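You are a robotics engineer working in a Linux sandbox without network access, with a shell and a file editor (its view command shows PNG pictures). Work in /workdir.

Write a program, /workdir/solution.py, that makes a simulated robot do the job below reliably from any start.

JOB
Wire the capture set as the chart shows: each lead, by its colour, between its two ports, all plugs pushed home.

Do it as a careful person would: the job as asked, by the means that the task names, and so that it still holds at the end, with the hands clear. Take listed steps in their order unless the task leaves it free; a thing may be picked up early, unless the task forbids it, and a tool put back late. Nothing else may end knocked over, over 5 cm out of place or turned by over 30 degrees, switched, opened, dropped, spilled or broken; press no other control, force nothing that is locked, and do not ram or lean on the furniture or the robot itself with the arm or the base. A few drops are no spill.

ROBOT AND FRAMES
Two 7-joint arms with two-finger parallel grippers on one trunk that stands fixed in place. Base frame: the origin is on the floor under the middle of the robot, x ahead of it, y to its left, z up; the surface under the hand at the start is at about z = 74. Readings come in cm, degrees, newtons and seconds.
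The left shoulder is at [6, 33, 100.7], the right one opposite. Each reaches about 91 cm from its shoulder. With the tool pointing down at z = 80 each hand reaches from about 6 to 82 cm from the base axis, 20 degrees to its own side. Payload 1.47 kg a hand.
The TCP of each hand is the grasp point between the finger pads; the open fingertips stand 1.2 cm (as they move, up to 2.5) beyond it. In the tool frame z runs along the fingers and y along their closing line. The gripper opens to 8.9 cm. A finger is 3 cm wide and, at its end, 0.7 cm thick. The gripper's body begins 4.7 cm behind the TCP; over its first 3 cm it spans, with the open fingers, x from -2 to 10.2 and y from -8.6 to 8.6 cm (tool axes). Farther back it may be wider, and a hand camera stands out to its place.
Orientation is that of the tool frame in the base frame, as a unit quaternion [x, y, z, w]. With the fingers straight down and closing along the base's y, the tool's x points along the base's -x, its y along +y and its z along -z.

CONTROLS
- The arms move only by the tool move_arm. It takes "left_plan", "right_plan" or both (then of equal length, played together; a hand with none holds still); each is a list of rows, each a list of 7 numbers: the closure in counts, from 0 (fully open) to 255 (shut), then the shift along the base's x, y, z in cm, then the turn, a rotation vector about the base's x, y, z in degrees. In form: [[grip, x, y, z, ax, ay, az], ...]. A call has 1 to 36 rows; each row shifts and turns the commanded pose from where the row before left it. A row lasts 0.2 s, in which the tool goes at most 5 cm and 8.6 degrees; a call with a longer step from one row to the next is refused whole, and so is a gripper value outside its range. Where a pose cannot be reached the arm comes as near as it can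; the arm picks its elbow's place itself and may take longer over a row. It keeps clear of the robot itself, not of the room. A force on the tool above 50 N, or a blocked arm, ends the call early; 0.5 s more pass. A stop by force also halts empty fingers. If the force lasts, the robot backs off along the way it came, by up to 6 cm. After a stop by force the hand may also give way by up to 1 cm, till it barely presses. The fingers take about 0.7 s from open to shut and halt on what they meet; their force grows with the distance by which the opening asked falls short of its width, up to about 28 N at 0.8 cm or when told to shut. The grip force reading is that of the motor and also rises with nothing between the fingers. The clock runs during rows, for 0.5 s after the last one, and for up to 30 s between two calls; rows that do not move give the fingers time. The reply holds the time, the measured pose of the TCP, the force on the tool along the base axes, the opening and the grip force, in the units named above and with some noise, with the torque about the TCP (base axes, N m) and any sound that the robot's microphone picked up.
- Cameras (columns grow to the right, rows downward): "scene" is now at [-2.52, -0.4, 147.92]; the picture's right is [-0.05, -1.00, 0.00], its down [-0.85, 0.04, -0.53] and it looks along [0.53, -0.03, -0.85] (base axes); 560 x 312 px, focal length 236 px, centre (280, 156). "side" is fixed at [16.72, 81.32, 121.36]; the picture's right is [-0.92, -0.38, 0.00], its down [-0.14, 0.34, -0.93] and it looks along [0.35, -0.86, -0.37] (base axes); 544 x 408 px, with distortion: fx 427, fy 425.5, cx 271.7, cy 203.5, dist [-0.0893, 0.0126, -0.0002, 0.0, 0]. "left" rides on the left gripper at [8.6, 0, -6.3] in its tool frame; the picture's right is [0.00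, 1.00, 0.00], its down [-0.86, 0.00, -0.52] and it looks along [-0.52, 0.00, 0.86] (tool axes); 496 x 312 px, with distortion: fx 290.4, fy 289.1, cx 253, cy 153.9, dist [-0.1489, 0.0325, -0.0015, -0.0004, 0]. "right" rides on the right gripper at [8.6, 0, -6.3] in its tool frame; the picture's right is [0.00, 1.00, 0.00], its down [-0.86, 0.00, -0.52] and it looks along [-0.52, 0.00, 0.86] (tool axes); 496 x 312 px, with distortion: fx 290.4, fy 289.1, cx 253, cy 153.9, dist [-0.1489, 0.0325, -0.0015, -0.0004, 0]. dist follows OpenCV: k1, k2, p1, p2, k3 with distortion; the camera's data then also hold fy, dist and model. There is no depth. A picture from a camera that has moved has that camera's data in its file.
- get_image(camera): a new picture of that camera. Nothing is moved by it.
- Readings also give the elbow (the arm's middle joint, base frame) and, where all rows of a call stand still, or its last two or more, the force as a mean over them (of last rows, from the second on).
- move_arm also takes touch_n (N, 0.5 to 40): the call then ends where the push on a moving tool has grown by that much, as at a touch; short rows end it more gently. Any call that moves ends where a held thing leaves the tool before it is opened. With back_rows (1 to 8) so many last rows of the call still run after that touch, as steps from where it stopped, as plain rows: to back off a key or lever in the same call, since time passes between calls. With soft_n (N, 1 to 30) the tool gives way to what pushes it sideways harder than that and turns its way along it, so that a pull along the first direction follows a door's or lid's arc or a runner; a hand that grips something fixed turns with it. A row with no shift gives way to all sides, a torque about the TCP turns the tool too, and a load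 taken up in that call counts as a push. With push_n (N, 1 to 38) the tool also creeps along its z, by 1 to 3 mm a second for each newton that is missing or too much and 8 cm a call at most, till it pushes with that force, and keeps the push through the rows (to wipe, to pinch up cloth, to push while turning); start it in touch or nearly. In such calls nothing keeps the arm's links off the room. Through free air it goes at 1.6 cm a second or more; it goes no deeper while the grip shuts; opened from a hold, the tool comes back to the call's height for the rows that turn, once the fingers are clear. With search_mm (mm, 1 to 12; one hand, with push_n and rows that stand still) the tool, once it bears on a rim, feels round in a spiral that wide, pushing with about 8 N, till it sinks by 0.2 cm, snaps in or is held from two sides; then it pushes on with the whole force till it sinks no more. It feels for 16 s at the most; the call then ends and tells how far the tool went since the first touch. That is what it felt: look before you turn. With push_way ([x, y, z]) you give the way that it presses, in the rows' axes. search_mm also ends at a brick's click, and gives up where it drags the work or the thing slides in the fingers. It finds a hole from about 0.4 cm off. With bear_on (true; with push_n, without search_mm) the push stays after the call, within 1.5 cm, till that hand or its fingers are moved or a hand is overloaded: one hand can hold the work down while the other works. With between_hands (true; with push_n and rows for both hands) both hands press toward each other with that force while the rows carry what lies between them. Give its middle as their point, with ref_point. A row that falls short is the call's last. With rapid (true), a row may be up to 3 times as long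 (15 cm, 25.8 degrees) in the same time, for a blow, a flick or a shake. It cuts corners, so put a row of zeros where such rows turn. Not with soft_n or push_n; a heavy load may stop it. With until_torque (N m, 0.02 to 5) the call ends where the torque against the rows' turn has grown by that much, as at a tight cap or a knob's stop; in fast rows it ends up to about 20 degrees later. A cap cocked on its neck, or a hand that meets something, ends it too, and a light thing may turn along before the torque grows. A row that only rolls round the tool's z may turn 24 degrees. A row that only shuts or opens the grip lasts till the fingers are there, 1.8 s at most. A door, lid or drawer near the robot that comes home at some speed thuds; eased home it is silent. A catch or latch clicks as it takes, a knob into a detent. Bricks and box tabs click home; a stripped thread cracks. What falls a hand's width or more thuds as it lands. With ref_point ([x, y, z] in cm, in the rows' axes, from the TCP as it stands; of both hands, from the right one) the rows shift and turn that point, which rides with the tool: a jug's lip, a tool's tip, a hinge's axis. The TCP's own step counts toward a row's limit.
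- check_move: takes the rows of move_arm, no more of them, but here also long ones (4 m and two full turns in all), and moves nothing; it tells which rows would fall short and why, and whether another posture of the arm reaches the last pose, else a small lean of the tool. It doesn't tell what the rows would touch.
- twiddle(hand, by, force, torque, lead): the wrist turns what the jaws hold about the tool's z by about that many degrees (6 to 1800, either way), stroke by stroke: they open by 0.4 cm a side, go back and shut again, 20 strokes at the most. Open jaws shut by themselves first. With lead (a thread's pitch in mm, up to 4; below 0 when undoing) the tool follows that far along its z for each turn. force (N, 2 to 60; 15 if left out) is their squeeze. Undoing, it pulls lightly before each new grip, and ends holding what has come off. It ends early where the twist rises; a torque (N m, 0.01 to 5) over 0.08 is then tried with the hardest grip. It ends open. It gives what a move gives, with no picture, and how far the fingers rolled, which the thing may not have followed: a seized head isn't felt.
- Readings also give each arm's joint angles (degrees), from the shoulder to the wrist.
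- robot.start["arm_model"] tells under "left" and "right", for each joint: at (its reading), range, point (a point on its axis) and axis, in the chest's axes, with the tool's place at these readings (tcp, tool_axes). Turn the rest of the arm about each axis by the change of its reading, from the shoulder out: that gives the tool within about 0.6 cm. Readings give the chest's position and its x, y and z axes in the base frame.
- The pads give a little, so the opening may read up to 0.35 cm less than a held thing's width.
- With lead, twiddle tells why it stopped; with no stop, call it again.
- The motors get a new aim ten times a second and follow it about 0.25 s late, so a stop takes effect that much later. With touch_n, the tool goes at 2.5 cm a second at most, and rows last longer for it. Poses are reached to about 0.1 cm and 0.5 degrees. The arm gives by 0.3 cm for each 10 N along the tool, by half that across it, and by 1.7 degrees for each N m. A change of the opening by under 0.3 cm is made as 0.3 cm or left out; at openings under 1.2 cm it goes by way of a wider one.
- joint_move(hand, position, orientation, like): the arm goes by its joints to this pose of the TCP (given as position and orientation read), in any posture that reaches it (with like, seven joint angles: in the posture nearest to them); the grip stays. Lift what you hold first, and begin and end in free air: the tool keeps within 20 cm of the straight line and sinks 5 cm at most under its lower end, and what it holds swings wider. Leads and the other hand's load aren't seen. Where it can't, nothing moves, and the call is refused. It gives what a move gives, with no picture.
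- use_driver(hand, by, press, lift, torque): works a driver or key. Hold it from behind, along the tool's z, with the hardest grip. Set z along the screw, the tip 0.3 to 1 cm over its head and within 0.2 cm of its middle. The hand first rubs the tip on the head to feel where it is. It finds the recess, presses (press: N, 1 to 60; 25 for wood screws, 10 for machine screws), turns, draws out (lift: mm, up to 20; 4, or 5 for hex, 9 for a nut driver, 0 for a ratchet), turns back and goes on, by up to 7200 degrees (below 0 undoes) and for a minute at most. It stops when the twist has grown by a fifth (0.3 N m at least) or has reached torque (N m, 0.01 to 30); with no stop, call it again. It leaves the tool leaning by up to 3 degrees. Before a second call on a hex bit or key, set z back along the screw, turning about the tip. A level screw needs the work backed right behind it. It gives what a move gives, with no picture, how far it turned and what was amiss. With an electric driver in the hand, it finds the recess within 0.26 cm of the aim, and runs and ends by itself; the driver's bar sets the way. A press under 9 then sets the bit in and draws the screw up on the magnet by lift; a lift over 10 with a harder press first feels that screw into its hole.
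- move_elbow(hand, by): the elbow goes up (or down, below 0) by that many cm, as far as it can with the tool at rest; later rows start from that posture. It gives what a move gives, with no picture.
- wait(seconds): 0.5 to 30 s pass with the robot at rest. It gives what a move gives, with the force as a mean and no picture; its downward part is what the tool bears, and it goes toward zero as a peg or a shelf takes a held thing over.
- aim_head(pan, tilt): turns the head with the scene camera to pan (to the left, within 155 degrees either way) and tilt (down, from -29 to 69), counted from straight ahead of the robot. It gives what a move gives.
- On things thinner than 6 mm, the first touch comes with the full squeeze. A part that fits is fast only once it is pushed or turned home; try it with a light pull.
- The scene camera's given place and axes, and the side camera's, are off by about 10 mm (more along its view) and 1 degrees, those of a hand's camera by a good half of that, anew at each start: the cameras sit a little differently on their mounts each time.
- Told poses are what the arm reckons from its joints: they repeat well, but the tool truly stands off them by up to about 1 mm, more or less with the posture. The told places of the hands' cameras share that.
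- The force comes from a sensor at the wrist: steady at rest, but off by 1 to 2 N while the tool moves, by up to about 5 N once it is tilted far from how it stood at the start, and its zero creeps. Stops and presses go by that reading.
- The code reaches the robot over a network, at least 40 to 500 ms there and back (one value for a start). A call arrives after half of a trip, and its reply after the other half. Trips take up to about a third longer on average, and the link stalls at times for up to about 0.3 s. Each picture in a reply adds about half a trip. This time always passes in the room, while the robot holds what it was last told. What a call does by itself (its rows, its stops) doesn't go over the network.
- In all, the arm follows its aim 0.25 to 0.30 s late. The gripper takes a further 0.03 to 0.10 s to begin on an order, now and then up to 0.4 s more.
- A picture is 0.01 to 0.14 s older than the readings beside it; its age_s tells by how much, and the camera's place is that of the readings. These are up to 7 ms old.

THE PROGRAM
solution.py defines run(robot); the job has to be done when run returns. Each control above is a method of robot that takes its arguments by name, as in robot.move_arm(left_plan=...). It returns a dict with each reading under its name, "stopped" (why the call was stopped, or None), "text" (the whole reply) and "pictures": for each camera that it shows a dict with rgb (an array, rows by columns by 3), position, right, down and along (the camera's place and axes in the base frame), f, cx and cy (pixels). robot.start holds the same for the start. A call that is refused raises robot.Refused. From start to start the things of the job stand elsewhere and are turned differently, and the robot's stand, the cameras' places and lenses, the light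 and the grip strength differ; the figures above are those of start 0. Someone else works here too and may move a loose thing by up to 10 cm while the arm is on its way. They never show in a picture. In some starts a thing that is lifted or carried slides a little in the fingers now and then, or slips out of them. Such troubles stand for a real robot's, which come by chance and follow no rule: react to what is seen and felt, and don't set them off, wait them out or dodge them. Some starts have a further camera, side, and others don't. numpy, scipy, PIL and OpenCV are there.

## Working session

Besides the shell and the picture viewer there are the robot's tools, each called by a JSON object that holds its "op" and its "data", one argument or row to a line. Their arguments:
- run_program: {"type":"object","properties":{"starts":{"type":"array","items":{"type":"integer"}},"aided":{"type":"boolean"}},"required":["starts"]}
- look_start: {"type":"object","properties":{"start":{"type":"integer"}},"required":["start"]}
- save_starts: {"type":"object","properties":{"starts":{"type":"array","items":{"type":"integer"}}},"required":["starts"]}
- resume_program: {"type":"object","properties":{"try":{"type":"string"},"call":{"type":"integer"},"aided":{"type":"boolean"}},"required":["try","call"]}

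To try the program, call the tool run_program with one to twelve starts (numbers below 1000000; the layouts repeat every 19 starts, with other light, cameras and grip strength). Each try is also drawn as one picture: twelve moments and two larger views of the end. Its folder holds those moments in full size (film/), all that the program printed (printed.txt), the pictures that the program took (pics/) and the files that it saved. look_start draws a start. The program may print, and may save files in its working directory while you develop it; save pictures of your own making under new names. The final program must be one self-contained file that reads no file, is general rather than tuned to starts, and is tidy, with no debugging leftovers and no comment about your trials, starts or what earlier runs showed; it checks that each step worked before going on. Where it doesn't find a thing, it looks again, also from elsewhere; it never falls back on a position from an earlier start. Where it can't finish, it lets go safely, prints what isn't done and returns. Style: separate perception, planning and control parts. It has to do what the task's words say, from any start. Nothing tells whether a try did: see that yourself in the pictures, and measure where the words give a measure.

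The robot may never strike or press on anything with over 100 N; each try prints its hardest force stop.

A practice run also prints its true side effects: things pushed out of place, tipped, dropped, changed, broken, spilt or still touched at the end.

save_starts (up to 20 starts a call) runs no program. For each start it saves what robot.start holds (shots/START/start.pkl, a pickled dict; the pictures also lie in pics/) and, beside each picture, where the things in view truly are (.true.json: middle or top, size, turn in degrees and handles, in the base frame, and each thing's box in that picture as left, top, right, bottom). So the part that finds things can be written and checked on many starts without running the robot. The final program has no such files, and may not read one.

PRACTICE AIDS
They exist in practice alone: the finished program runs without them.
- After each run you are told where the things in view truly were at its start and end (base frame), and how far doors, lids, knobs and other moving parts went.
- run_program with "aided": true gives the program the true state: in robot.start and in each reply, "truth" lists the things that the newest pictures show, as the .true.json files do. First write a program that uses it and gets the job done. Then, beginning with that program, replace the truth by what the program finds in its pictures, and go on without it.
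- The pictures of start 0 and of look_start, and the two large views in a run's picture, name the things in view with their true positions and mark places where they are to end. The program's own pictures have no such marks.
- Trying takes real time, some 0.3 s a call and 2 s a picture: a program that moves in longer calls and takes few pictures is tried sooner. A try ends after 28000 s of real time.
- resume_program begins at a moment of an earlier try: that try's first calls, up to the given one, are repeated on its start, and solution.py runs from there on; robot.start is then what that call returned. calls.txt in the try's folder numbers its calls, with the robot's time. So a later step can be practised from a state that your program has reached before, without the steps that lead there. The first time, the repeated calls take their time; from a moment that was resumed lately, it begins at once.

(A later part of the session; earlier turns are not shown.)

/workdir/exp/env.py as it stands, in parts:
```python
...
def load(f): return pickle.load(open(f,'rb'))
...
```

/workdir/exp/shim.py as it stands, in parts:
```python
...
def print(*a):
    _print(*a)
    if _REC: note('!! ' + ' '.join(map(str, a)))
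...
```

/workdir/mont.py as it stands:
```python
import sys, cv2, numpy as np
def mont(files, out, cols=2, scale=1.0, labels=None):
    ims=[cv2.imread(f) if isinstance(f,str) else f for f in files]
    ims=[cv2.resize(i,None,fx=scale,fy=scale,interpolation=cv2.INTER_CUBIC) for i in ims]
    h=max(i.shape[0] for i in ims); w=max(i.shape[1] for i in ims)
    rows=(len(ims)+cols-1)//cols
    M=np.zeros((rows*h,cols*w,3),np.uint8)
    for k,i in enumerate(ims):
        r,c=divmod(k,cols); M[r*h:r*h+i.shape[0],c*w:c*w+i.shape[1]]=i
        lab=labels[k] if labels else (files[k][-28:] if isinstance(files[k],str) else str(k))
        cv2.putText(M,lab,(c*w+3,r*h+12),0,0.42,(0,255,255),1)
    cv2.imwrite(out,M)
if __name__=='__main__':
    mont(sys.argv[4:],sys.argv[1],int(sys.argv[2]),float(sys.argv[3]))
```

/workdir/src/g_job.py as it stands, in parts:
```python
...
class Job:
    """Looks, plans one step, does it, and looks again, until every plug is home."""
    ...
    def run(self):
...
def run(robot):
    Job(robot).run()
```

```bash
cd /workdir && cat src/g_job.py exp/shim.py exp/env.py build.sh; cat /tmp/p.py; ls runs
```

```text
# ======================================================================================
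# Control: the job
# ======================================================================================

MOST_STEPS = 60
HOVER = 8.0


class Job:
    """Looks, plans one step, does it, and looks again, until every plug is home."""

    def __init__(self, robot):
        self.bench = Bench(NOMINAL_TABLE)
        self.hands = Hands(robot, self.bench)
        self.face = None
        self.row = []
        self.ports = {}
        self.leads = {}
        self.seated = {colour: [] for colour in KINDS}
        self.surcharges = collections.Counter()

    # ---------------------------------------------------------------- looking

    def look_down(self, x, y, height=42.0):
        """Maps the bench from above a point."""
        place = np.array([x, y, self.bench.height + height])
        arm = self.hands.go(camera_pose(place, 0, 3), camera_pose(place, 180, -3))
        self.bench.update(arm.view(past_the_fingers(*arm.pictures_open_and_shut())), place, 0.85 * height)

    @property
    def unwired(self):
        return [colour for colour in KINDS if len(self.seated[colour]) < 2]

    @property
    def clutter(self):
        return self.bench.clutter(self.leads.values()) & (self.bench.cells[..., 0] > self.face - 30)

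    def survey(self, near):
        """Finds every lead that is not wired yet, looking first above a point, then from elsewhere."""
        middle = np.mean([port.place[1] for port in self.row]) - 5
        first = np.clip(near[1], middle - 22, middle + 8)
        for back, y, height in ((19, first, 42), (19, middle - 22, 42), (19, middle + 14, 42),
                                (15, first, 32), (24, middle, 36), (14, middle + 14, 32), (14, middle - 10, 32)):
            self.look_down(self.face - back, y, height)
            found = {colour: find_lead(self.bench, colour) for colour in self.unwired}
            self.leads = {colour: lead for colour, lead in found.items() if lead}
            if len(self.leads) == len(found):
                return
        if not self.leads:
            raise Setback("no loose lead is to be seen")

    def feel_bench(self):
        """Takes the bench's height from a touch at a bare spot."""
        room = self.bench.distance_to(self.bench.bare < 0.5)
        spot = max(placed(patch((-22, -14), (-12, 12), 1), [self.face, 0, self.bench.height], 0),
                   key=lambda point: self.bench.read(room, point[None])[0])
        arm = self.hands.go(*((spot + UP * (FINGERTIP + 3), tool_rotation(yaw)) for yaw in (0, 180)))
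        arm.grip(0)
        if not arm.feel_to((spot + UP * (FINGERTIP - 3), arm.rotation)):
            raise Setback("the bench was not felt")
        self.bench.set_height(arm.position[2] - FINGERTIP)

    def look_at_fronts(self, back, y):
        arm = self.hands.go((np.array([self.face - back, y, self.bench.height + 15]), tool_rotation(0, 32)))
        arm.grip(FULLY_OPEN)
        return arm.view()

    def learn_wiring(self):
        """Reads the chart and finds the ports that it speaks of."""
        middle = np.mean([plug.centre[1] for lead in self.leads.values() for plug in lead.plugs] or [0])
        for back, aside in ((13, 2), (18, -3), (16, 8), (22, 0)):
            arm = self.hands.go((np.array([self.face - back, middle + aside, self.bench.height + 31]), tool_rotation(0, 58)))
            arm.grip(FULLY_OPEN)
            chart = read_chart(arm.picture())
            if chart:
                break
        else:
            raise Setback("the chart could not be read")
        for back, stands in ((8, (26, 14, 2, -10, -22)), (9, (-36, -26, -16, -6, 4, 14, 24, 34))):
            views = [self.look_at_fronts(back, middle + aside) for aside in stands]
            face = find_face(views, self.bench.height, self.face + np.arange(-3, 2, 0.25))
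            row = find_ports(views, face, self.bench.height, 2 * len(chart))
            if row and all(row[k].is_round == KINDS[colour].round_port for colour in chart for k in chart[colour]):
                self.face, self.row = face, row
                self.ports = {colour: [row[k] for k in chart[colour]] for colour in chart}
                return
        raise Setback("the ports were not found")

    def get_bearings(self):
        for arm in self.hands.arms:
            self.hands.park(arm)
        self.look_down(40, 0, 46)
        self.face = self.bench.back_edge()
        self.leads = {colour: lead for colour in KINDS if (lead := find_lead(self.bench, colour))}
        self.feel_bench()
        self.learn_wiring()
        self.look_down(self.face - 19, self.row[-1].place[1] - 12)
        self.look_down(self.face - 19, self.row[0].place[1] - 8)

    # ---------------------------------------------------------------- carrying a lead

    def choose_pinch(self, lead, site, arms):
        """The best pinch from which one of these arms can take the lead to the site."""
        pinches = [pinch for pinch in find_pinches(self.bench, lead, self.clutter)
                   if any(within_reach(arm.side, pinch.point + UP * FINGERTIP) for arm in arms)]
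        from_clutter = self.bench.distance_to(self.clutter)
        options = []
        for pinch in pinches:
            if any(pinch.quarter == other.quarter and np.linalg.norm(pinch.point - other.point) < 1.2 for other in options):
                continue
            options.append(pinch)
        best = None
        for pinch in options[:14]:
            cost = pinch.cost + overhead_cost(self.bench, from_clutter, site.point, site.yaw + pinch.quarter, pinch.gap)
            if best and cost > best[0]:
                continue
            short = wrap(site.yaw - pinch.inward)
            for arm, turn in itertools.product(arms, (short, short - 360 * np.sign(short))):
                peel, over, lay = carry_course(lead, pinch, site, turn)
                down = pinch.point + UP * (FINGERTIP - CABLE_RADIUS), peel[0][1]
                posture, effort = arm.kinematics.course([self.hands.above(down), down, peel[-1], *over, lay[3], lay[-1]])
                total = cost + effort / 40 + abs(turn) / 300 + 0.2 * arm.parked
                if effort < 100 and (not best or total < best[0]):
                    best = total, arm, pinch, turn, posture
        if not best:
            raise Setback(f"no hand can take the {lead.colour} lead there")
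        return best[1:]

    def carry(self, lead, site):
        """Takes a lead by the middle of its cable and lays it down straight at a site."""
        arms = [arm for arm in self.hands.arms if arm.side in hands_for_site(site)]
        arm, pinch, turn, posture = self.choose_pinch(lead, site, arms)
        for _ in range(2):
            hover = pinch.point + UP * (FINGERTIP + HOVER), tool_rotation(pinch.inward + pinch.quarter)
            if arm.parked or np.abs(arm.reading[f"{arm.side}_joint angles"] - posture).max() > 45 or np.linalg.norm(arm.position - hover[0]) > 6:
                self.hands.bring(arm, hover, posture)
            else:
                arm.glide(hover, rest=1)
            view, seen_from = arm.view(), pinch
            self.bench.update(view, pinch.point, 5.5)
            lead = followed(view, lead, pinch.point)
            if not lead:
                raise Setback("the lead has been moved")
            self.leads[lead.colour] = lead
            arm, pinch, turn, posture = self.choose_pinch(lead, site, [arm])
            if np.linalg.norm(pinch.point - seen_from.point) < 2.5 and abs(wrap(
                    pinch.inward + pinch.quarter - seen_from.inward - seen_from.quarter)) < 50:
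                break
        else:
            raise Setback("no steady place to take the cable")
        peel, over, lay = carry_course(lead, pinch, site, turn)
        down = pinch.point + UP * (FINGERTIP - CABLE_RADIUS)
        down[2] = self.bench.height + FINGERTIP
        DEBUG.append(('pinch', arm.side, pinch, turn))
        arm.grip(pinch.gap)
        if not arm.can_follow([(down, peel[0][1]), *peel, *over, *lay]):
            raise Setback("the arm cannot follow the whole carry")
        arm.glide((down + UP * 2.5, peel[0][1]), step=2)
        arm.feel_to((down - UP * 0.5, peel[0][1]))
        DEBUG.append(('down', arm.position - down))
        arm.play([[arm.closure, 0, 0, 0.08, 0, 0, 0]])
        arm.grip(0)
        DEBUG.append(('gap', arm.gap))
        if not 0.1 < arm.gap < 0.5:
            raise Setback(f"the fingers did not get the {lead.colour} cable alone")
        self.bench.forget(lead)
        arm.glide(*peel, step=2)
        arm.glide(*over, step=2, rest=4)
        arm.glide(*lay, step=1.5)
        arm.grip(2.2)
        arm.shift(UP * 3, step=1.5)

    # ---------------------------------------------------------------- plugging in

    def take_plug(self, colour, plug, port):
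        """Takes a loose plug with an arm that also reaches its port; returns that arm."""
        pose, home = plug_grasp(plug), plug_grasp(seated_plug(colour, port))
        between = [(pose[0] + (home[0] - pose[0]) * share + UP * 6, tool_rotation(wrap(plug.yaw) * (1 - share), PLUG_PITCH))
                   for share in (0.33, 0.67)]
        for arm, _, posture in self.hands.ways([[pose, *between, home]]):
            break
        else:
            raise Setback(f"no hand reaches both the {colour} plug and its port")
        self.hands.bring(arm, (pose[0] + UP * HOVER, pose[1]), posture)
        arm.grip(plug.kind.width + PLUG_PLAY)
        fitted, amiss = fit_plug(arm.view(), colour, plug)
        DEBUG.append(('fit', arm.side, fitted.centre, fitted.yaw, amiss, fitted.centre - plug.centre))
        if amiss > 0.3:
            raise Setback(f"the {colour} plug has been moved")
        position, rotation = plug_grasp(fitted)
        arm.glide((position + UP * 2, rotation), step=2)
        if arm.feel_to((position, rotation), step=0.5, force=4) and arm.position[2] > position[2] + 0.2:
            raise Setback(f"the fingers met something beside the {colour} plug")
        arm.grip(0)
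        DEBUG.append(('gap', arm.gap))
        if abs(arm.gap - plug.kind.width) > 0.22:
            raise Setback(f"the fingers did not get the {colour} plug squarely")
        return arm

    def push_home(self, arm, home):
        """Pushes the held plug into the port before it; tells whether it went all the way."""
        arm.play(arm.still(3), push_n=25, push_way=[1, 0, 0], search_mm=5)
        DEBUG.append(('push', arm.position - home, arm.reading.get('heard'), arm.reading.get(f'the {arm.side} tool went since the first touch'), arm.reading['stopped']))
        return arm.reading.get("heard") == "snap" or arm.position[0] > home[0] - 0.15

    def is_home(self, view, colour, port):
        """Whether a near view shows a plug of this colour all the way in this port."""
        seated = seated_plug(colour, port)
        fitted, amiss = fit_plug(view, colour, seated)
        DEBUG.append(('seat', fitted.centre - seated.centre, fitted.yaw, amiss))
        return amiss < 0.35 and np.linalg.norm(fitted.centre - seated.centre) < 0.4

    def plug_in(self, lead, plug, port):
        colour = lead.colour
        arm = self.take_plug(colour, plug, port)
        self.bench.forget(lead)
        taken = arm.position
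        home, rotation = plug_grasp(seated_plug(colour, port))
        before = home - [plug.kind.tip + 0.4, 0, 0]
        arm.glide((taken + UP * 7, arm.rotation), (before + [-2.5, 0, 5], rotation), step=2)
        arm.glide((before + [-0.8, 0, 0], rotation), step=1.5)
        arm.glide((before, rotation), step=0.5, rest=1)
        pushed = self.push_home(arm, home)
        if not pushed and arm.position[0] < home[0] - plug.kind.tip + 0.25:
            arm.shift([-3, 0, 0], step=1)
            arm.glide((before + [-2.5, 0, 5], rotation), (taken + UP * 5, rotation), step=2)
            arm.feel_to((taken, rotation), step=0.5)
            raise Setback(f"the {colour} plug did not find its port")
        arm.grip(plug.kind.width + 0.8)
        arm.glide((arm.position + [-0.5, 0, 3], rotation), step=1.5)
        arm.glide((home + [-1, 0, HOVER], rotation), rest=1)
        self.is_home(arm.view(), colour, port)
        self.seated[colour].append(port)

    # ---------------------------------------------------------------- the whole

    def step(self):
        """Does the next thing there is to do; returns the point near which things have changed."""
        for colour, lead in self.leads.items():
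            if self.seated[colour]:
                taken = self.seated[colour][0]
                plug = max(lead.plugs, key=lambda plug: np.linalg.norm(plug.centre - seated_plug(colour, taken).centre))
                self.doing = colour, "wire", lead.middle
                return self.plug_in(lead, plug, next(port for port in self.ports[colour] if port is not taken))
        clutter = self.clutter
        order = Order(self.bench, list(self.leads.values()), self.ports, clutter,
                      find_sites(self.bench, self.row, clutter), self.surcharges)
        lead, site = order.best()[0]
        if site:
            self.doing = lead.colour, "carry", laid_lead(lead.colour, site).area.mean(0)
            self.carry(lead, site)
        else:
            self.doing = lead.colour, "wire", lead.middle
            self.plug_in(lead, *pairing(lead, self.ports[lead.colour])[0])
        self.surcharges.pop((lead.colour, "wire"), None)
        self.surcharges.pop((lead.colour, "carry"), None)

    def run(self):
        self.get_bearings()
        self.doing = None, None, np.mean([port.place for port in self.row], axis=0)
        for _ in range(MOST_STEPS):
            if not self.unwired:
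                break
            try:
                self.survey(self.doing[2])
                self.step()
            except Setback as setback:
                print(f"Setback: {setback}")
                self.surcharges[self.doing[:2]] += 0.8
                self.hands.let_go()
        for arm in self.hands.arms:
            self.hands.park(arm)


def run(robot):
    Job(robot).run()


# ---------------------------------------------------------------- development shim
import pickle, traceback, time as _time
np.set_printoptions(precision=2, suppress=True, linewidth=200)
MOST_STEPS = 26
class _Log(list):
    def append(self, x):
        if _REC: note(' '.join(('%.2f' % v if isinstance(v, float) else str(v)) for v in x))
_REC = None
DEBUG = _Log()
def note(text):
    _REC.notes.append('%4d %6.1f %s' % (len(_REC.calls), _REC.clock, text)); open('notes.txt', 'a').write(_REC.notes[-1] + '\n')
class Recorder:
    def __init__(s, robot):
        s.robot = robot; s.start = robot.start; s.Refused = robot.Refused; s.calls = []; s.notes = []; s.clock = 0; s.truth = None; s.npic = 0
    def __getattr__(s, name):
        def call(**kw):
            try: r = getattr(s.robot, name)(**kw)
            except s.Refused as e:
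                s.calls.append((name, kw, str(e))); note('REFUSED %s %s' % (name, e)); raise
            s.calls.append((name, kw, r)); s.clock = r.get('clock', s.clock)
            if r.get('stopped') and not ({'touch_n', 'push_n'} & set(kw)): note('STOP %s' % r['stopped'])
            if r.get('heard') and 'push_n' not in kw: note('HEARD %s' % r['heard'])
            if name == 'get_image':
                s.truth = r.get('truth'); cv2.imwrite('p%04d.jpg' % len(s.calls), r['pictures'][kw['camera']]['rgb'][..., ::-1])
            return r
        return call
def _truth(colour):
    return [(np.round(np.array(t['centre']) - heading(t['yaw'] + 90) * KINDS[colour].tip / 2, 2).tolist(), wrap(t['yaw'] + 90), t['tilt']) for t in _REC.truth or [] if t['name'] == colour + ' plug']
def _wrap(cls, name, before=None, after=None):
    f = getattr(cls, name)
    def g(self, *a, **k):
        if before: before(self, *a)
        r = f(self, *a, **k)
        if after: after(self, r, *a)
        return r
    setattr(cls, name, g)
_wrap(Job, 'get_bearings', after=lambda j, r: note('face %.2f table %.2f z %.2f y %s' % (j.face, j.bench.height, j.row[0].place[2], np.array([p.place[1] for p in j.row]))))
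_wrap(Job, 'carry', before=lambda j, l, s: note('== CARRY %s -> %s %s' % (l.colour, s.point[:2], s.yaw)))
_wrap(Job, 'plug_in', before=lambda j, l, p, port: note('== PLUG %s %s %s -> %.1f' % (l.colour, p.centre[:2], p.yaw, port.place[1])))
_wrap(Job, 'take_plug', after=lambda j, r, c, *a: note('truth %s' % _truth(c)) if _REC.truth else None)
_wrap(Job, 'is_home', after=lambda j, r, v, c, *a: note('home %s %s' % (r, _truth(c))))
_wrap(Job, 'survey', after=lambda j, r, *a: note('survey ' + ' '.join('%s:%s' % (c[0], [np.r_[p.centre[:2], p.yaw].round().astype(int).tolist() for p in l.plugs]) for c, l in j.leads.items())))
_print = print
def print(*a):
    _print(*a)
    if _REC: note('!! ' + ' '.join(map(str, a)))
_run = run
def run(robot):
    global _REC
    _REC = Recorder(robot)
    try: _run(_REC)
    except Exception:
        note(traceback.format_exc()); _print(traceback.format_exc()[-600:])
    finally:
        pickle.dump((robot.start, _REC.calls), open('record.pkl', 'wb')); _print('end', _REC.clock, len(_REC.calls))
import sys,glob,pickle,os,time; sys.path[:0]=['/workdir/exp','/workdir']
from mont import mont
from offs import off
def load(f): return pickle.load(open(f,'rb'))
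for _f in sorted(glob.glob('/workdir/src/[a-y]_*.py')): exec(compile(open(_f).read(),_f,'exec'))
S9=[2,3,4,5,6,7,8,10,11,12,14,17]
def told_mount(s,h):
    st=load(f'/workdir/shots/{s}/start.pkl'); o,a=told_place(st['pictures'][h]); R=Rotation.from_quat(st[h+'_orientation'])
    return R.inv().apply(o-st[h+'_position']),R.inv().apply(a)
DEBUG=[]
COL={'orange':(0,110,255),'yellow':(0,255,255),'green':(0,255,0),'blue':(255,120,0)}
def draw(bench,leads=(),box=(14,58,-42,40),o=(0,0),k=6,extra=()):
    y,x=np.meshgrid(np.arange(box[3],box[2],-1/k)+o[1],np.arange(box[1],box[0],-1/k)+o[0]); G=np.dstack([x,y])
    im=sum(bench.read(bench.shares[c],G)[...,None]*COL[c] for c in COL)*.8+bench.read(bench.clutter([l for l in leads if l])*1.,G)[...,None]*60
    im=np.clip(im,0,255).astype(np.uint8)
    P=lambda p:np.round(np.c_[(box[3]+o[1]-np.atleast_2d(p)[:,1])*k,(box[1]+o[0]-np.atleast_2d(p)[:,0])*k]).astype(np.int32)
    for l in leads:
        if l is None: continue
        cv2.polylines(im,[P(l.cable)],False,(255,255,255),1); cv2.circle(im,tuple(P(l.cable[len(l.cable)//2])[0].tolist()),3,(255,0,255),-1)
        for p in l.plugs: cv2.arrowedLine(im,tuple(P(p.tail)[0].tolist()),tuple(P(p.centre+3*heading(p.yaw))[0].tolist()),(255,255,255),1)
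    for pts,c in extra: cv2.polylines(im,[P(pts)],True,c,1)
    return im
PY=np.array([28.45,23.6,17.5,13.3,9.1,4.9,-4.3,-14.5]); CH={'orange':[0,2],'blue':[1,3],'yellow':[4,6],'green':[5,7]}
#!/bin/sh
cd /workdir; cat src/[a-y]_*.py > solution.py
[ "$1" = final ] || cat exp/shim.py $1 >> solution.py
python3 -c "import ast;ast.parse(open('solution.py').read())"; wc -l solution.py
exec(open('/workdir/exp/env.py').read())
M,W=load('exp/mounts.pkl')
ims=[]
def costs(o,run):
    st=[-1]*4
    for k,to in run:
        yield [p for p,kk,t in o.steps(tuple(st)) if (kk,t)==(k,to)][0]; st[k]=to
for s in S9:
    h='r'; ox,oy=off(s); a=load(f'runs/009_start{s}/{h}sur0.pkl')
    v=View(past_the_fingers(a,load(f'runs/009_start{s}/{h}sur1.pkl')),M[s,h],W[s,h])
    b=Bench(74); b.update(v,v.origin,55)
    leads=[find_lead(b,c) for c in KINDS]; ports=[Port(np.array([55+ox,y+oy,77.2]),0) for y in PY]
    cl=b.clutter(leads)&(b.cells[...,0]>25+ox); t=time.time()
    sites=find_sites(b,ports,cl)
    o=Order(b,leads,{c:[ports[i] for i in CH[c]] for c in CH},cl,sites,{}); run=o.best()
    print(s,round(b.back_edge()-ox,1),len(sites),round(time.time()-t,1),DEBUG[-1][:2],' '.join(l.colour[0]+('W' if z is None else '%.0f/%.0f'%(z.point[1]-oy,z.yaw))+'(%.1f)'%c for (l,z),c in zip(run,costs(o,DEBUG[-1][2]))))
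    ex=[]
    for l in leads:
        p=find_pinches(b,l,cl)[0]; ex.append((placed([[-1.55,-p.gap/2-.7,0],[1.55,-p.gap/2-.7,0],[1.55,p.gap/2+.7,0],[-1.55,p.gap/2+.7,0]],p.point,p.inward+90),(255,0,255)))
        if p.cost>1: print('    ',l.colour,p.off_middle,p.gap,round(p.cost,1))
    ex+=[(laid_lead(l.colour,z).cable,COL[l.colour]) for l,z in run if z]
    ims.append(draw(b,leads,o=(ox,oy),box=(14,58,-46,36),extra=ex))
mont(ims,'v/a.png',3,labels=[str(s) for s in S9])
002_start0
003_start0
004_start0
005_start0
006_start0
007_start1
007_start9
008_start0
008_start1
008_start13
008_start9
009_start10
009_start11
009_start12
009_start14
009_start17
009_start2
009_start3
009_start4
009_start5
009_start6
009_start7
009_start8
010_start1
010_start11
010_start8
```

```bash
cd /workdir && cut -c1-230 runs/010_start8/notes.txt | head -120
```

```text
  51   74.9 face 50.09 table 73.92 z 77.22 y [ 18.4   13.6    7.5    3.3   -0.85  -5.05 -14.25 -24.5 ]
  55   78.6 survey o:[[43, -10, -36], [46, -6, -36]] b:[[35, -19, -24], [37, -15, -24]] y:[[26, 44, -168], [31, 32, -138]] g:[[40, 6, -18], [39, 1, -12]]
  55   78.6 6.69 364 ((3, 13), (0, -2), (1, 9), (1, -2), (2, 6), (2, -2), (3, 4), (3, -2))
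  55   78.6 == CARRY green -> [ 29.59 -24.5 ] -90
  58   87.5 pinch right Pinch(point=array([21.85,  8.44, 74.22]), inward=np.float64(-10.150554943259863), quarter=-90, gap=2.2, off_middle=0.0, cost=np.float64(-0.16124714319271558)) -79.85
  62   95.9 down [0.03 0.1  0.08]
  64   98.2 gap 0.33
  75  123.3 survey o:[[41, -6, -42], [43, -4, -36]] b:[[35, -19, -18], [37, -14, -18]] y:[[26, 44, -168], [31, 32, -138]] g:[[24, -41, -90], [35, -42, -90]]
  75  123.3 11.05 1123 ((0, -2), (1, 6), (1, -2), (2, 6), (2, -2), (3, 4), (3, -2))
  75  123.3 == PLUG orange [43.1 -3.8] -36 -> 18.4
  79  133.0 fit right [43.28 -4.45 74.47] -38.36 0.31 [ 0.18 -0.65  0.  ]
  79  133.0 !! Setback: the orange plug has been moved
  87  144.6 survey o:[[41, -7, -48], [43, -4, -36]] b:[[35, -19, -24], [37, -15, -24]] y:[[26, 44, -168], [30, 32, -66]] g:[[24, -41, -90], [35, -42, -90]]
  87  144.6 11.29 1131 ((3, 9), (0, 11), (1, 6), (1, -2), (0, 6), (0, -2), (2, 6), (2, -2), (3, 4), (3, -2))
  87  144.6 == CARRY green -> [ 29.59 -24.5 ] -90
  90  155.6 pinch right Pinch(point=array([ 29.53, -24.19,  74.22]), inward=np.float64(-88.5925422531329), quarter=90, gap=2.2, off_middle=0.0, cost=np.float64(-0.32207938578378403)) -1.41
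  94  162.6 down [0.03 0.13 0.08]
  96  164.7 gap 0.30
 107  189.1 survey o:[[43, -4, -30], [41, -6, -42]] b:[[37, -14, -18], [35, -19, -18]] y:[[26, 44, -168], [30, 32, -66]] g:[[24, -41, -90], [34, -42, -90]]
 107  189.1 10.50 882 ((0, -2), (1, 6), (1, -2), (2, 6), (2, -2), (3, 4), (3, -2))
 107  189.1 == PLUG orange [43.2 -3.8] -30 -> 18.4
 111  199.1 fit right [43.31 -4.32 74.47] -32.09 0.32 [ 0.11 -0.52  0.  ]
 111  199.1 !! Setback: the orange plug has been moved
 119  210.8 survey o:[[41, -7, -48], [43, -4, -36]] b:[[35, -19, -24], [37, -15, -24]] y:[[26, 44, -168], [30, 32, -66]] g:[[24, -41, -90], [34, -42, -90]]
 119  210.8 11.29 1152 ((3, 9), (0, 11), (1, 6), (1, -2), (0, 6), (0, -2), (2, 6), (2, -2), (3, 4), (3, -2))
 119  210.8 == CARRY green -> [ 29.59 -24.5 ] -90
 122  221.8 pinch right Pinch(point=array([ 29.63, -24.09,  74.22]), inward=np.float64(-92.10013229274058), quarter=90, gap=2.2, off_middle=0.0, cost=np.float64(-0.32495789437784095)) 2.10
 126  228.7 down [0.03 0.03 0.06]
 128  230.8 gap 0.30
 139  255.3 survey o:[[43, -4, -42], [41, -6, -42]] b:[[37, -14, -18], [35, -19, -18]] y:[[26, 44, -168], [30, 32, -66]] g:[[24, -41, -90], [34, -42, -90]]
 139  255.3 11.29 1141 ((3, 9), (0, 11), (1, 6), (1, -2), (0, 6), (0, -2), (2, 6), (2, -2), (3, 4), (3, -2))
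 139  255.3 == CARRY green -> [ 29.59 -24.5 ] -90
 142  265.7 pinch right Pinch(point=array([ 29.72, -24.19,  74.22]), inward=np.float64(-92.86190866536506), quarter=90, gap=2.2, off_middle=0.0, cost=np.float64(-0.3259414089398016)) 2.86
 146  272.8 down [0.04 0.03 0.05]
 148  274.9 gap 0.33
 159  299.2 survey o:[[43, -4, -36], [41, -6, -42]] b:[[37, -14, -18], [35, -19, -18]] y:[[26, 44, -168], [30, 32, -66]] g:[[23, -41, -90], [34, -42, -90]]
 159  299.2 11.29 1142 ((3, 9), (0, 11), (1, 6), (1, -2), (0, 6), (0, -2), (2, 6), (2, -2), (3, 4), (3, -2))
 159  299.2 == CARRY green -> [ 29.59 -24.5 ] -90
 162  309.4 pinch right Pinch(point=array([ 29.69, -24.14,  74.22]), inward=np.float64(-90.73948678676508), quarter=90, gap=2.2, off_middle=0.0, cost=np.float64(-0.32352452485724426)) 0.74
 166  316.5 down [0.14 0.04 0.06]
 168  318.6 gap 0.33
 179  342.8 survey o:[[41, -6, -42], [43, -4, -36]] b:[[37, -14, -18], [36, -19, -18]] y:[[26, 44, -168], [30, 32, -66]] g:[[23, -41, -90], [34, -42, -90]]
 179  342.8 11.29 1121 ((3, 9), (0, 11), (1, 6), (1, -2), (0, 6), (0, -2), (2, 6), (2, -2), (3, 4), (3, -2))
 179  342.8 == CARRY green -> [ 29.59 -24.5 ] -90
 182  353.2 pinch right Pinch(point=array([ 29.57, -24.26,  74.22]), inward=np.float64(-90.6803164535558), quarter=90, gap=2.2, off_middle=0.0, cost=np.float64(-0.32465844619695683)) 0.68
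 186  360.1 down [0.05 0.07 0.05]
 188  362.3 gap 0.33
 199  386.6 survey o:[[43, -4, -36], [41, -6, -42]] b:[[37, -14, -18], [36, -19, -18]] y:[[26, 44, -168], [30, 32, -66]] g:[[23, -41, -90], [34, -42, -90]]
 199  386.6 11.29 1142 ((3, 9), (0, 11), (1, 6), (1, -2), (0, 6), (0, -2), (2, 6), (2, -2), (3, 4), (3, -2))
 199  386.6 == CARRY green -> [ 29.59 -24.5 ] -90
 202  396.6 pinch right Pinch(point=array([ 29.71, -24.16,  74.22]), inward=np.float64(-92.56600572692558), quarter=90, gap=2.2, off_middle=0.0, cost=np.float64(-0.3193001273824483)) 2.57
 206  403.6 down [0.01 0.03 0.07]
 208  405.7 gap 0.33
 219  430.1 survey o:[[43, -4, -30], [41, -6, -42]] b:[[37, -14, -18], [35, -19, -18]] y:[[26, 44, -168], [30, 32, -66]] g:[[23, -41, -90], [34, -42, -90]]
 219  430.1 10.90 1074 ((0, -2), (1, 6), (1, -2), (2, 6), (2, -2), (3, 4), (3, -2))
 219  430.1 == PLUG orange [43.  -3.6] -30 -> 18.4
 223  439.8 fit right [43.28 -4.37 74.47] -32.90 0.33 [ 0.28 -0.77  0.  ]
 223  439.8 !! Setback: the orange plug has been moved
 231  451.7 survey o:[[41, -6, -48], [43, -4, -42]] b:[[36, -19, -24], [37, -15, -24]] y:[[26, 44, -168], [30, 32, -66]] g:[[23, -41, -90], [34, -42, -90]]
 231  451.7 11.29 1120 ((3, 9), (0, 11), (1, 6), (1, -2), (0, 6), (0, -2), (2, 6), (2, -2), (3, 4), (3, -2))
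 231  451.7 == CARRY green -> [ 29.59 -24.5 ] -90
 234  462.9 pinch right Pinch(point=array([ 29.62, -24.21,  74.22]), inward=np.float64(-91.89868973443585), quarter=90, gap=2.2, off_middle=0.0, cost=np.float64(-0.32654564336128256)) 1.90
 238  469.9 down [ 0.04 -0.03  0.07]
 240  472.1 gap 0.33
 251  496.4 survey o:[[41, -6, -42], [43, -4, -36]] b:[[37, -14, -18], [36, -19, -18]] y:[[26, 44, -168], [30, 32, -66]] g:[[23, -41, -90], [34, -42, -90]]
 251  496.4 11.29 1141 ((3, 9), (0, 11), (1, 6), (1, -2), (0, 6), (0, -2), (2, 6), (2, -2), (3, 4), (3, -2))
 251  496.4 == CARRY green -> [ 29.59 -24.5 ] -90
 254  506.9 pinch right Pinch(point=array([ 29.69, -24.19,  74.22]), inward=np.float64(-91.68481742404887), quarter=90, gap=2.2, off_middle=0.0, cost=np.float64(-0.3232155011406683)) 1.68
 258  514.1 down [-0.03  0.04  0.05]
 260  516.2 gap 0.33
 271  540.5 survey o:[[43, -4, -36], [41, -6, -42]] b:[[37, -14, -18], [35, -19, -24]] y:[[26, 44, -168], [30, 32, -66]] g:[[24, -41, -90], [34, -42, -90]]
 271  540.5 11.29 1141 ((3, 9), (0, 11), (1, 6), (1, -2), (0, 6), (0, -2), (2, 6), (2, -2), (3, 4), (3, -2))
 271  540.5 == CARRY green -> [ 29.59 -24.5 ] -90
 274  551.1 pinch right Pinch(point=array([ 29.76, -24.25,  74.22]), inward=np.float64(-93.21571433744408), quarter=90, gap=2.2, off_middle=0.0, cost=np.float64(-0.3316767995631894)) 3.22
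 278  558.0 down [0.03 0.06 0.04]
 280  560.1 gap 0.33
 291  584.4 survey o:[[41, -6, -42], [43, -4, -36]] b:[[37, -14, -18], [35, -19, -24]] y:[[26, 44, -168], [30, 32, -66]] g:[[24, -41, -90], [35, -42, -90]]
 291  584.4 11.29 1120 ((3, 9), (0, 11), (1, 6), (1, -2), (0, 6), (0, -2), (2, 6), (2, -2), (3, 4), (3, -2))
 291  584.4 == CARRY green -> [ 29.59 -24.5 ] -90
 294  594.7 pinch right Pinch(point=array([ 29.75, -24.16,  74.22]), inward=np.float64(-91.39744295780136), quarter=90, gap=2.2, off_middle=0.0, cost=np.float64(-0.32776134109388355)) 1.40
 298  601.5 down [-0.03  0.04  0.08]
 300  603.6 gap 0.33
 311  628.1 survey o:[[41, -6, -42], [43, -4, -42]] b:[[37, -14, -18], [36, -19, -18]] y:[[26, 44, -168], [30, 32, -66]] g:[[24, -41, -90], [34, -42, -90]]
 311  628.1 11.29 1141 ((3, 9), (0, 11), (1, 6), (1, -2), (0, 6), (0, -2), (2, 6), (2, -2), (3, 4), (3, -2))
 311  628.1 == CARRY green -> [ 29.59 -24.5 ] -90
 314  638.9 pinch right Pinch(point=array([ 29.64, -24.2 ,  74.22]), inward=np.float64(-90.3684954013808), quarter=90, gap=2.2, off_middle=0.0, cost=np.float64(-0.3310984071358798)) 0.37
 318  645.8 down [ 0.05 -0.    0.07]
 320  648.1 gap 0.30
 331  672.5 survey o:[[41, -6, -42], [43, -4, -36]] b:[[37, -14, -18], [35, -19, -24]] y:[[26, 44, -168], [30, 32, -66]] g:[[23, -41, -90], [34, -42, -90]]
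 331  672.5 11.29 1141 ((3, 9), (0, 11), (1, 6), (1, -2), (0, 6), (0, -2), (2, 6), (2, -2), (3, 4), (3, -2))
 331  672.5 == CARRY green -> [ 29.59 -24.5 ] -90
 334  683.1 pinch right Pinch(point=array([ 29.68, -24.21,  74.22]), inward=np.float64(-91.75123199655694), quarter=90, gap=2.2, off_middle=0.0, cost=np.float64(-0.3222822682959654)) 1.75
 338  690.3 down [ 0.13 -0.    0.07]
 340  692.5 gap 0.33
 351  716.7 survey o:[[43, -4, -36], [41, -6, -42]] b:[[37, -14, -18], [35, -19, -18]] y:[[26, 44, -168], [30, 32, -66]] g:[[24, -41, -90], [34, -42, -90]]
 351  716.7 11.29 1141 ((3, 9), (0, 11), (1, 6), (1, -2), (0, 6), (0, -2), (2, 6), (2, -2), (3, 4), (3, -2))
 351  716.7 == CARRY green -> [ 29.59 -24.5 ] -90
 354  727.1 pinch right Pinch(point=array([ 29.54, -24.2 ,  74.22]), inward=np.float64(-89.60591875822801), quarter=90, gap=2.2, off_middle=0.0, cost=np.float64(-0.3372896236952527)) -0.39
 358  734.2 down [ 0.08 -0.    0.07]
 360  736.4 gap 0.30
 371  760.9 survey o:[[43, -4, -30], [41, -6, -42]] b:[[37, -14, -18], [35, -19, -24]] y:[[26, 44, -168], [30, 32, -66]] g:[[24, -41, -90], [34, -42, -90]]
 371  760.9 11.76 159 ((3, 9), (1, 0), (0, 7), (0, -2), (1, 6), (1, -2), (2, 6), (2, -2), (3, 4), (3, -2))
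 371  760.9 == CARRY green -> [ 26.59 -48.5 ] 90
 374  767.6 pinch right Pinch(point=array([ 30.  , -24.1 ,  74.22]), inward=np.float64(-93.65151616413918), quarter=-90, gap=2.2, off_middle=0.0, cost=np.float64(-0.32934846688281016)) -176.35
 378  774.8 down [0.01 0.03 0.07]
 380  776.9 gap 0.37
 391  803.4 survey o:[[43, -4, -36], [41, -6, -42]] b:[[37, -14, -18], [36, -19, -18]] y:[[26, 44, -168], [30, 32, -66]] g:[[23, -31, 90], [32, -32, 90]]
 391  803.4 10.76 1007 ((1, 0), (0, 7), (0, -2), (1, 6), (1, -2), (2, 6), (2, -2), (3, 4), (3, -2))
 391  803.4 == CARRY blue -> [ 22.09 -20.5 ] 0.0
 395  815.6 pinch left Pinch(point=array([19.86, -9.5 , 74.22]), inward=np.float64(-50.36838424187826), quarter=90, gap=2.2, off_middle=1.0, cost=np.float64(0.23181030187327914)) 50.37
 399  822.5 down [-0.02 -0.04  0.09]
 401  824.9 gap 0.30
 412  848.9 survey o:[[43, -4, -36], [41, -6, -48]] b:[[40, -23, 6], [37, -14, 6]] y:[[26, 44, -168], [30, 32, -66]] g:[[32, -32, 90], [23, -31, 84]]
 412  848.9 11.36 86 ((1, 0), (0, 7), (0, -2), (1, 6), (1, -2), (2, 6), (2, -2), (3, 4), (3, -2))
 412  848.9 == CARRY blue -> [ 22.09 -20.5 ] 0.0
 415  856.2 pinch left Pinch(point=array([ 21.86, -21.87,  74.22]), inward=np.float64(13.736083626131958), quarter=90, gap=2.2, off_middle=0.0, cost=np.float64(-0.2761897112731643)) -13.74
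 419  863.2 down [-0.07 -0.09  0.1 ]
 421  865.4 gap 0.33
 432  888.4 survey o:[[41, -6, -48], [43, -4, -36]] b:[[39, -14, 0], [40, -24, 0]] y:[[26, 44, -168], [30, 32, -66]] g:[[32, -32, 90], [23, -31, 84]]
 432  888.4 10.16 98 ((1, 0), (0, 7), (0, -2), (1, 6), (1, -2), (2, 6), (2, -2), (3, 4), (3, -2))
```

```bash
cd /workdir && cut -c1-230 runs/010_start1/notes.txt | head -120; ls runs/010_start1 | head -20
```

```text
  46   64.6 face 55.03 table 73.90 z 77.20 y [ 28.41  23.66  17.56  13.36   9.16   4.96  -4.24 -14.44]
  50   67.9 survey o:[[45, -2, 24], [43, 2, 24]] b:[[45, -14, 24], [43, -9, 24]] y:[[30, 54, -162], [35, 42, -138]] g:[[47, 8, 18], [45, 13, 12]]
  50   67.9 7.24 254 ((3, 19), (0, 11), (0, -2), (1, 10), (1, -2), (2, 7), (2, -2), (3, 4), (3, -2))
  50   67.9 == CARRY green -> [ 31.53 -47.44] 90
  58   88.5 pinch right Pinch(point=array([28.37,  6.22, 74.2 ]), inward=np.float64(14.844167952339632), quarter=90, gap=2.2, off_middle=0.0, cost=np.float64(-0.14513671123103206)) 75.16
  62   94.4 down [-0.01 -0.03  0.07]
  64   96.6 gap 0.32
  75  121.2 survey o:[[45, -2, 24], [43, 2, 24]] b:[[42, -9, 30], [45, -13, 30]] y:[[30, 54, -162], [35, 42, -138]] g:[[26, -30, 90], [36, -30, 96]]
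  75  121.2 6.24 104 ((0, 11), (0, -2), (1, 10), (1, -2), (2, 7), (2, -2), (3, 4), (3, -2))
  75  121.2 == CARRY orange -> [27.03  9.56] 0.0
  78  127.4 pinch right Pinch(point=array([27.65, -6.95, 74.2 ]), inward=np.float64(20.15926730526553), quarter=90, gap=2.2, off_middle=0.0, cost=np.float64(-0.16601549282273612)) -20.16
  82  133.7 down [0.   0.02 0.06]
  84  135.9 gap 0.29
  95  157.6 survey o:[[44, 14, -6], [44, 6, 0]] b:[[42, -9, 30], [45, -13, 30]] y:[[30, 54, -162], [35, 42, -138]] g:[[26, -30, 90], [36, -30, 96]]
  95  157.6 5.14 86 ((0, -2), (1, 10), (1, -2), (2, 7), (2, -2), (3, 4), (3, -2))
  95  157.6 == PLUG orange [43.7 14.4] -6 -> 28.4
 100  170.1 fit left [43.94 14.29 74.45] -4.01 0.14 [ 0.24 -0.11  0.  ]
 103  174.4 gap 1.73
 103  174.4 truth [([43.95, 14.23, 74.5], -4.0, 90), ([44.75, 5.41, 74.5], -1.0, 90)]
 107  184.0 push [0.14 0.01 0.12] snap [0.89, -0.01, 0.21] stopped in row 3 (left hand): it sank and bears again, or is held from two sides; the commanded pose is now the measured one
 111  187.6 seat [-0.09  0.01  0.  ] 0.22 0.02
 111  187.6 home True [([53.45, 28.4, 77.3], 0.0, 87), ([45.27, 6.19, 74.5], -59.0, 90)]
 117  197.7 survey o:[[45, 6, -60], [55, 30, 0]] b:[[45, -14, 24], [43, -9, 30]] y:[[30, 54, -162], [35, 42, -138]] g:[[26, -30, 90], [36, -30, 96]]
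 117  197.7 == PLUG orange [45.07  6.47] -60 -> 17.6
 122  210.6 fit right [45.21  6.27 74.45] -58.60 0.03 [ 0.14 -0.2   0.  ]
 125  214.9 gap 1.68
 125  214.9 truth [([53.45, 28.4, 77.3], 0.0, 87), ([45.27, 6.19, 74.5], -59.0, 90)]
 129  231.6 push [0.2  0.01 0.24] None [1.0, -0.05, 0.35] stopped in row 3 (right hand): it sank and bears again, or is held from two sides; the commanded pose is now the measured one
 133  235.2 seat [-0.32 -0.01  0.  ] 0.03 0.03
 133  235.2 home True [([53.45, 28.4, 77.3], 0.0, 88), ([53.25, 17.5, 77.3], 0.0, 87)]
 139  244.2 survey b:[[43, -9, 24], [45, -13, 30]] y:[[30, 54, -162], [35, 42, -138]] g:[[26, -30, 90], [36, -30, 96]]
 139  244.2 4.33 83 ((0, 10), (0, -2), (1, 7), (1, -2), (2, 4), (2, -2))
 139  244.2 == CARRY blue -> [27.03  7.56] 0.0
 143  256.8 pinch left Pinch(point=array([ 27.49, -19.48,  74.2 ]), inward=np.float64(21.802757080366533), quarter=90, gap=2.2, off_middle=0.0, cost=np.float64(-0.13327314815381508)) -21.80
 147  263.2 down [-0.03 -0.09  0.06]
 149  265.2 gap 0.29
 160  288.6 survey b:[[45, 3, 0], [44, 12, 0]] y:[[30, 54, -162], [35, 42, -144]] g:[[26, -30, 90], [36, -30, 96]]
 160  288.6 3.24 52 ((0, -2), (1, 7), (1, -2), (2, 4), (2, -2))
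 160  288.6 == PLUG blue [44.2 12.2] 0 -> 23.7
 164  297.9 fit left [44.26 12.   74.5 ] -2.85 0.01 [ 0.06 -0.2   0.  ]
 167  302.3 gap 2.11
 167  302.3 truth [([44.15, 11.92, 74.6], -3.0, 90), ([44.55, 3.38, 74.6], 2.0, 90)]
 171  312.8 push [ 0.19 -0.02  0.14] snap [0.85, -0.04, 0.15] stopped in row 3 (left hand): it sank and bears again, or is held from two sides; the commanded pose is now the measured one
 175  316.4 seat [ 0.04 -0.01  0.  ] 0.16 0.01
 175  316.4 home True [([53.45, 23.6, 77.3], 0.0, 86), ([45.12, 3.85, 74.6], -52.0, 90)]
 181  326.2 survey b:[[45, 4, -54], [55, 25, 6]] y:[[30, 54, -162], [35, 42, -144]] g:[[26, -30, 90], [36, -30, 96]]
 181  326.2 == PLUG blue [45.1  3.9] -54 -> 13.4
 186  337.2 fit right [45.17  3.82 74.5 ] -52.30 0.01 [ 0.07 -0.08  0.  ]
 189  341.5 gap 2.11
 189  341.5 truth [([53.45, 23.6, 77.3], 0.0, 86), ([45.12, 3.85, 74.6], -52.0, 90)]
 193  361.7 push [ 0.73 -0.02  0.32] None [1.43, -0.1, 0.36] stopped in row 3 (right hand): it sank and bears again, or is held from two sides; the commanded pose is now the measured one
 197  365.3 seat [-0.21 -0.02  0.  ] -0.23 0.01
 197  365.3 home True [([53.45, 23.6, 77.3], 0.0, 87), ([53.25, 13.3, 77.3], 0.0, 87)]
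 203  374.3 survey y:[[30, 54, -162], [35, 42, -144]] g:[[26, -30, 90], [36, -30, 96]]
 203  374.3 2.95 32 ((0, 7), (0, -2), (1, 4), (1, -2))
 203  374.3 == CARRY yellow -> [27.03  1.56] 0.0
 207  384.6 pinch left Pinch(point=array([44.89, 50.13, 74.2 ]), inward=np.float64(-221.36005488706195), quarter=-90, gap=1.4, off_middle=5.0, cost=np.float64(23.988761874278055)) 221.36
 211  390.7 down [0.09 0.05 0.26]
 213  392.9 gap 0.00
 213  392.9 !! Setback: the fingers did not get the yellow cable alone
 221  405.1 survey y:[[30, 54, -162], [35, 42, -144]] g:[[26, -30, 90], [36, -30, 96]]
 221  405.1 3.75 49 ((0, 7), (0, -2), (1, 4), (1, -2))
 221  405.1 == CARRY yellow -> [27.03  1.56] 0.0
 228  422.9 pinch left Pinch(point=array([47.12, 52.7 , 74.2 ]), inward=np.float64(-77.98294768616222), quarter=90, gap=1.4, off_middle=3.0, cost=np.float64(33.19765615784849)) -282.02
 232  428.9 down [-0.03  0.03  0.28]
 234  431.3 gap 0.00
 234  431.3 !! Setback: the fingers did not get the yellow cable alone
 242  440.5 survey y:[[30, 54, -162], [35, 42, -144]] g:[[26, -30, 90], [36, -30, 96]]
 242  440.5 4.55 49 ((0, 7), (0, -2), (1, 4), (1, -2))
 242  440.5 == CARRY yellow -> [27.03  1.56] 0.0
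 249  454.1 !! Setback: no steady place to take the cable
 255  463.4 survey y:[[30, 54, -162], [35, 42, -66]] g:[[26, -30, 90], [36, -30, 90]]
 255  463.4 5.35 49 ((0, 7), (0, -2), (1, 4), (1, -2))
 255  463.4 == CARRY yellow -> [27.03  1.56] 0.0
 258  470.4 pinch left Pinch(point=array([40.35, 50.25, 74.2 ]), inward=np.float64(-54.89765739678211), quarter=-90, gap=1.4, off_middle=8.5, cost=np.float64(30.263121952420022)) 54.90
 262  475.9 down [ 0.1  -0.02  0.39]
 264  478.3 gap 0.00
 264  478.3 !! Setback: the fingers did not get the yellow cable alone
 272  487.7 survey y:[[35, 42, -66], [35, 54, 60]] g:[[26, -30, 90], [36, -30, 96]]
 272  487.7 6.15 49 ((0, 7), (0, -2), (1, 4), (1, -2))
 272  487.7 == CARRY yellow -> [27.03  1.56] 0.0
 275  496.5 pinch left Pinch(point=array([47.76, 54.61, 74.2 ]), inward=np.float64(192.40763603547992), quarter=-90, gap=1.4, off_middle=0.5, cost=np.float64(30.26870380011903)) 167.59
 279  503.1 down [0.04 0.   0.26]
 281  505.1 gap 0.00
 281  505.1 !! Setback: the fingers did not get the yellow cable alone
 289  516.4 survey y:[[35, 42, -66], [35, 54, 60]] g:[[26, -30, 90], [36, -30, 90]]
 289  516.4 6.95 49 ((0, 7), (0, -2), (1, 4), (1, -2))
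 289  516.4 == CARRY yellow -> [27.03  1.56] 0.0
 296  534.5 !! Setback: no steady place to take the cable
 302  542.6 survey y:[[30, 54, -162], [35, 42, -66]] g:[[26, -30, 90], [36, -30, 90]]
 302  542.6 7.75 48 ((0, 7), (0, -2), (1, 4), (1, -2))
 302  542.6 == CARRY yellow -> [27.03  1.56] 0.0
 305  549.4 pinch left Pinch(point=array([41.13, 50.76, 74.2 ]), inward=np.float64(-60.824004529737834), quarter=-90, gap=1.4, off_middle=8.0, cost=np.float64(32.12588392871233)) 60.82
 309  555.0 down [0.   0.02 0.37]
 311  557.2 gap 0.00
 311  557.2 !! Setback: the fingers did not get the yellow cable alone
 319  566.6 survey y:[[30, 54, -162], [35, 42, -66]] g:[[26, -30, 90], [36, -30, 96]]
 319  566.6 8.55 49 ((0, 7), (0, -2), (1, 4), (1, -2))
 319  566.6 == CARRY yellow -> [27.03  1.56] 0.0
 326  582.8 pinch left Pinch(point=array([39.68, 50.47, 74.2 ]), inward=np.float64(-58.73014803917462), quarter=-90, gap=1.4, off_middle=9.0, cost=np.float64(31.47620108899709)) 58.73
 330  588.8 down [ 0.04 -0.01  0.36]
 332  595.4 gap 0.51
 332  595.4 !! Setback: the fingers did not get the yellow cable alone
 340  604.8 survey y:[[30, 54, -162], [35, 42, -66]] g:[[26, -30, 90], [36, -30, 96]]
 340  604.8 9.35 49 ((0, 7), (0, -2), (1, 4), (1, -2))
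 340  604.8 == CARRY yellow -> [27.03  1.56] 0.0
 347  624.4 pinch left Pinch(point=array([40.52, 50.44, 74.2 ]), inward=np.float64(-58.66876179395885), quarter=-90, gap=1.4, off_middle=9.5, cost=np.float64(32.15641727962964)) 58.67
 351  630.4 down [0.01 0.04 0.37]
 353  632.6 gap 0.00
 353  632.6 !! Setback: the fingers did not get the yellow cable alone
 361  642.0 survey y:[[30, 54, -162], [35, 42, -66]] g:[[26, -30, 90], [36, -30, 90]]
 361  642.0 10.15 49 ((0, 7), (0, -2), (1, 4), (1, -2))
 361  642.0 == CARRY yellow -> [27.03  1.56] 0.0
 364  650.9 pinch left Pinch(point=array([41.67, 51.93, 74.2 ]), inward=np.float64(-43.90534075818388), quarter=-90, gap=1.4, off_middle=7.0, cost=np.float64(29.67009651503823)) 43.91
 368  657.3 down [ 0.02 -0.02  0.37]
 370  659.7 gap 0.00
 370  659.7 !! Setback: the fingers did not get the yellow cable alone
 378  669.1 survey y:[[30, 54, -162], [35, 42, -66]] g:[[26, -30, 90], [36, -30, 96]]
 378  669.1 10.95 49 ((0, 7), (0, -2), (1, 4), (1, -2))
 378  669.1 == CARRY yellow -> [27.03  1.56] 0.0
calls.txt
film
film.png
notes.txt
p0004.jpg
p0006.jpg
p0008.jpg
p0010.jpg
p0018.jpg
p0021.jpg
p0025.jpg
p0029.jpg
p0033.jpg
p0037.jpg
p0040.jpg
p0042.jpg
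p0044.jpg
p0046.jpg
p0048.jpg
p0050.jpg
```

```bash
cd /workdir && cat > exp/replay.py <<'E'
class Stop(BaseException): pass
class Replay:
    class Refused(Exception): pass
    def __init__(s, run, upto):
        s.start, s.calls = load(f'/workdir/runs/{run}/record.pkl'); s.k = 0; s.upto = upto
    def __getattr__(s, name):
        def call(**kw):
            if s.k >= min(s.upto, len(s.calls)): raise Stop
            n, k, r = s.calls[s.k]
            if n != name: print('diverged at', s.k + 1, n, name); raise Stop
            s.k += 1
            if isinstance(r, str): raise s.Refused(r)
            return r
        return call
def replay(run, upto):
    r = Replay(run, upto); j = Job(r)
    try: j.run()
    except Stop: pass
    j.rec = r
    return j
E
python3 mont.py v/a.png 3 1.0 runs/010_start8/p0018.jpg runs/010_start8/p0048.jpg runs/010_start8/p0051.jpg runs/010_start8/p0055.jpg runs/010_start8/p0075.jpg runs/010_start8/p0079.jpg; ls runs/010_start8 | head -30 | tr '\n' ' '
```

```text
calls.txt film film.png notes.txt p0004.jpg p0006.jpg p0008.jpg p0010.jpg p0018.jpg p0021.jpg p0025.jpg p0029.jpg p0033.jpg p0037.jpg p0041.jpg p0043.jpg p0045.jpg p0047.jpg p0049.jpg p0051.jpg p0053.jpg p0055.jpg p0058.jpg p0073.jpg p0075.jpg p0079.jpg p0085.jpg p0087.jpg p0090.jpg p0105.jpg [ WARN:0@0.009] global loadsave.cpp:275 findDecoder imread_('runs/010_start8/p0048.jpg'): can't open/read file: check file path/integrity
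Traceback (most recent call last):
  File "/workdir/mont.py", line 14, in <module>
    mont(sys.argv[4:],sys.argv[1],int(sys.argv[2]),float(sys.argv[3]))
    ~~~~^^^^^^^^^^^^^^^^^^^^^^^^^^^^^^^^^^^^^^^^^^^^^^^^^^^^^^^^^^^^^^
  File "/workdir/mont.py", line 4, in mont
    ims=[cv2.resize(i,None,fx=scale,fy=scale,interpolation=cv2.INTER_CUBIC) for i in ims]
         ~~~~~~~~~~^^^^^^^^^^^^^^^^^^^^^^^^^^^^^^^^^^^^^^^^^^^^^^^^^^^^^^^^
cv2.error: OpenCV(4.12.0) /io/opencv/modules/imgproc/src/resize.cpp:4208: error: (-215:Assertion failed) !ssize.empty() in function 'resize'
```

```bash
cd /workdir && python3 mont.py v/a.png 3 1.0 runs/010_start8/p0043.jpg runs/010_start8/p0047.jpg runs/010_start8/p0051.jpg runs/010_start8/p0055.jpg runs/010_start8/p0075.jpg runs/010_start8/p0079.jpg
```

```text
(no output)
```

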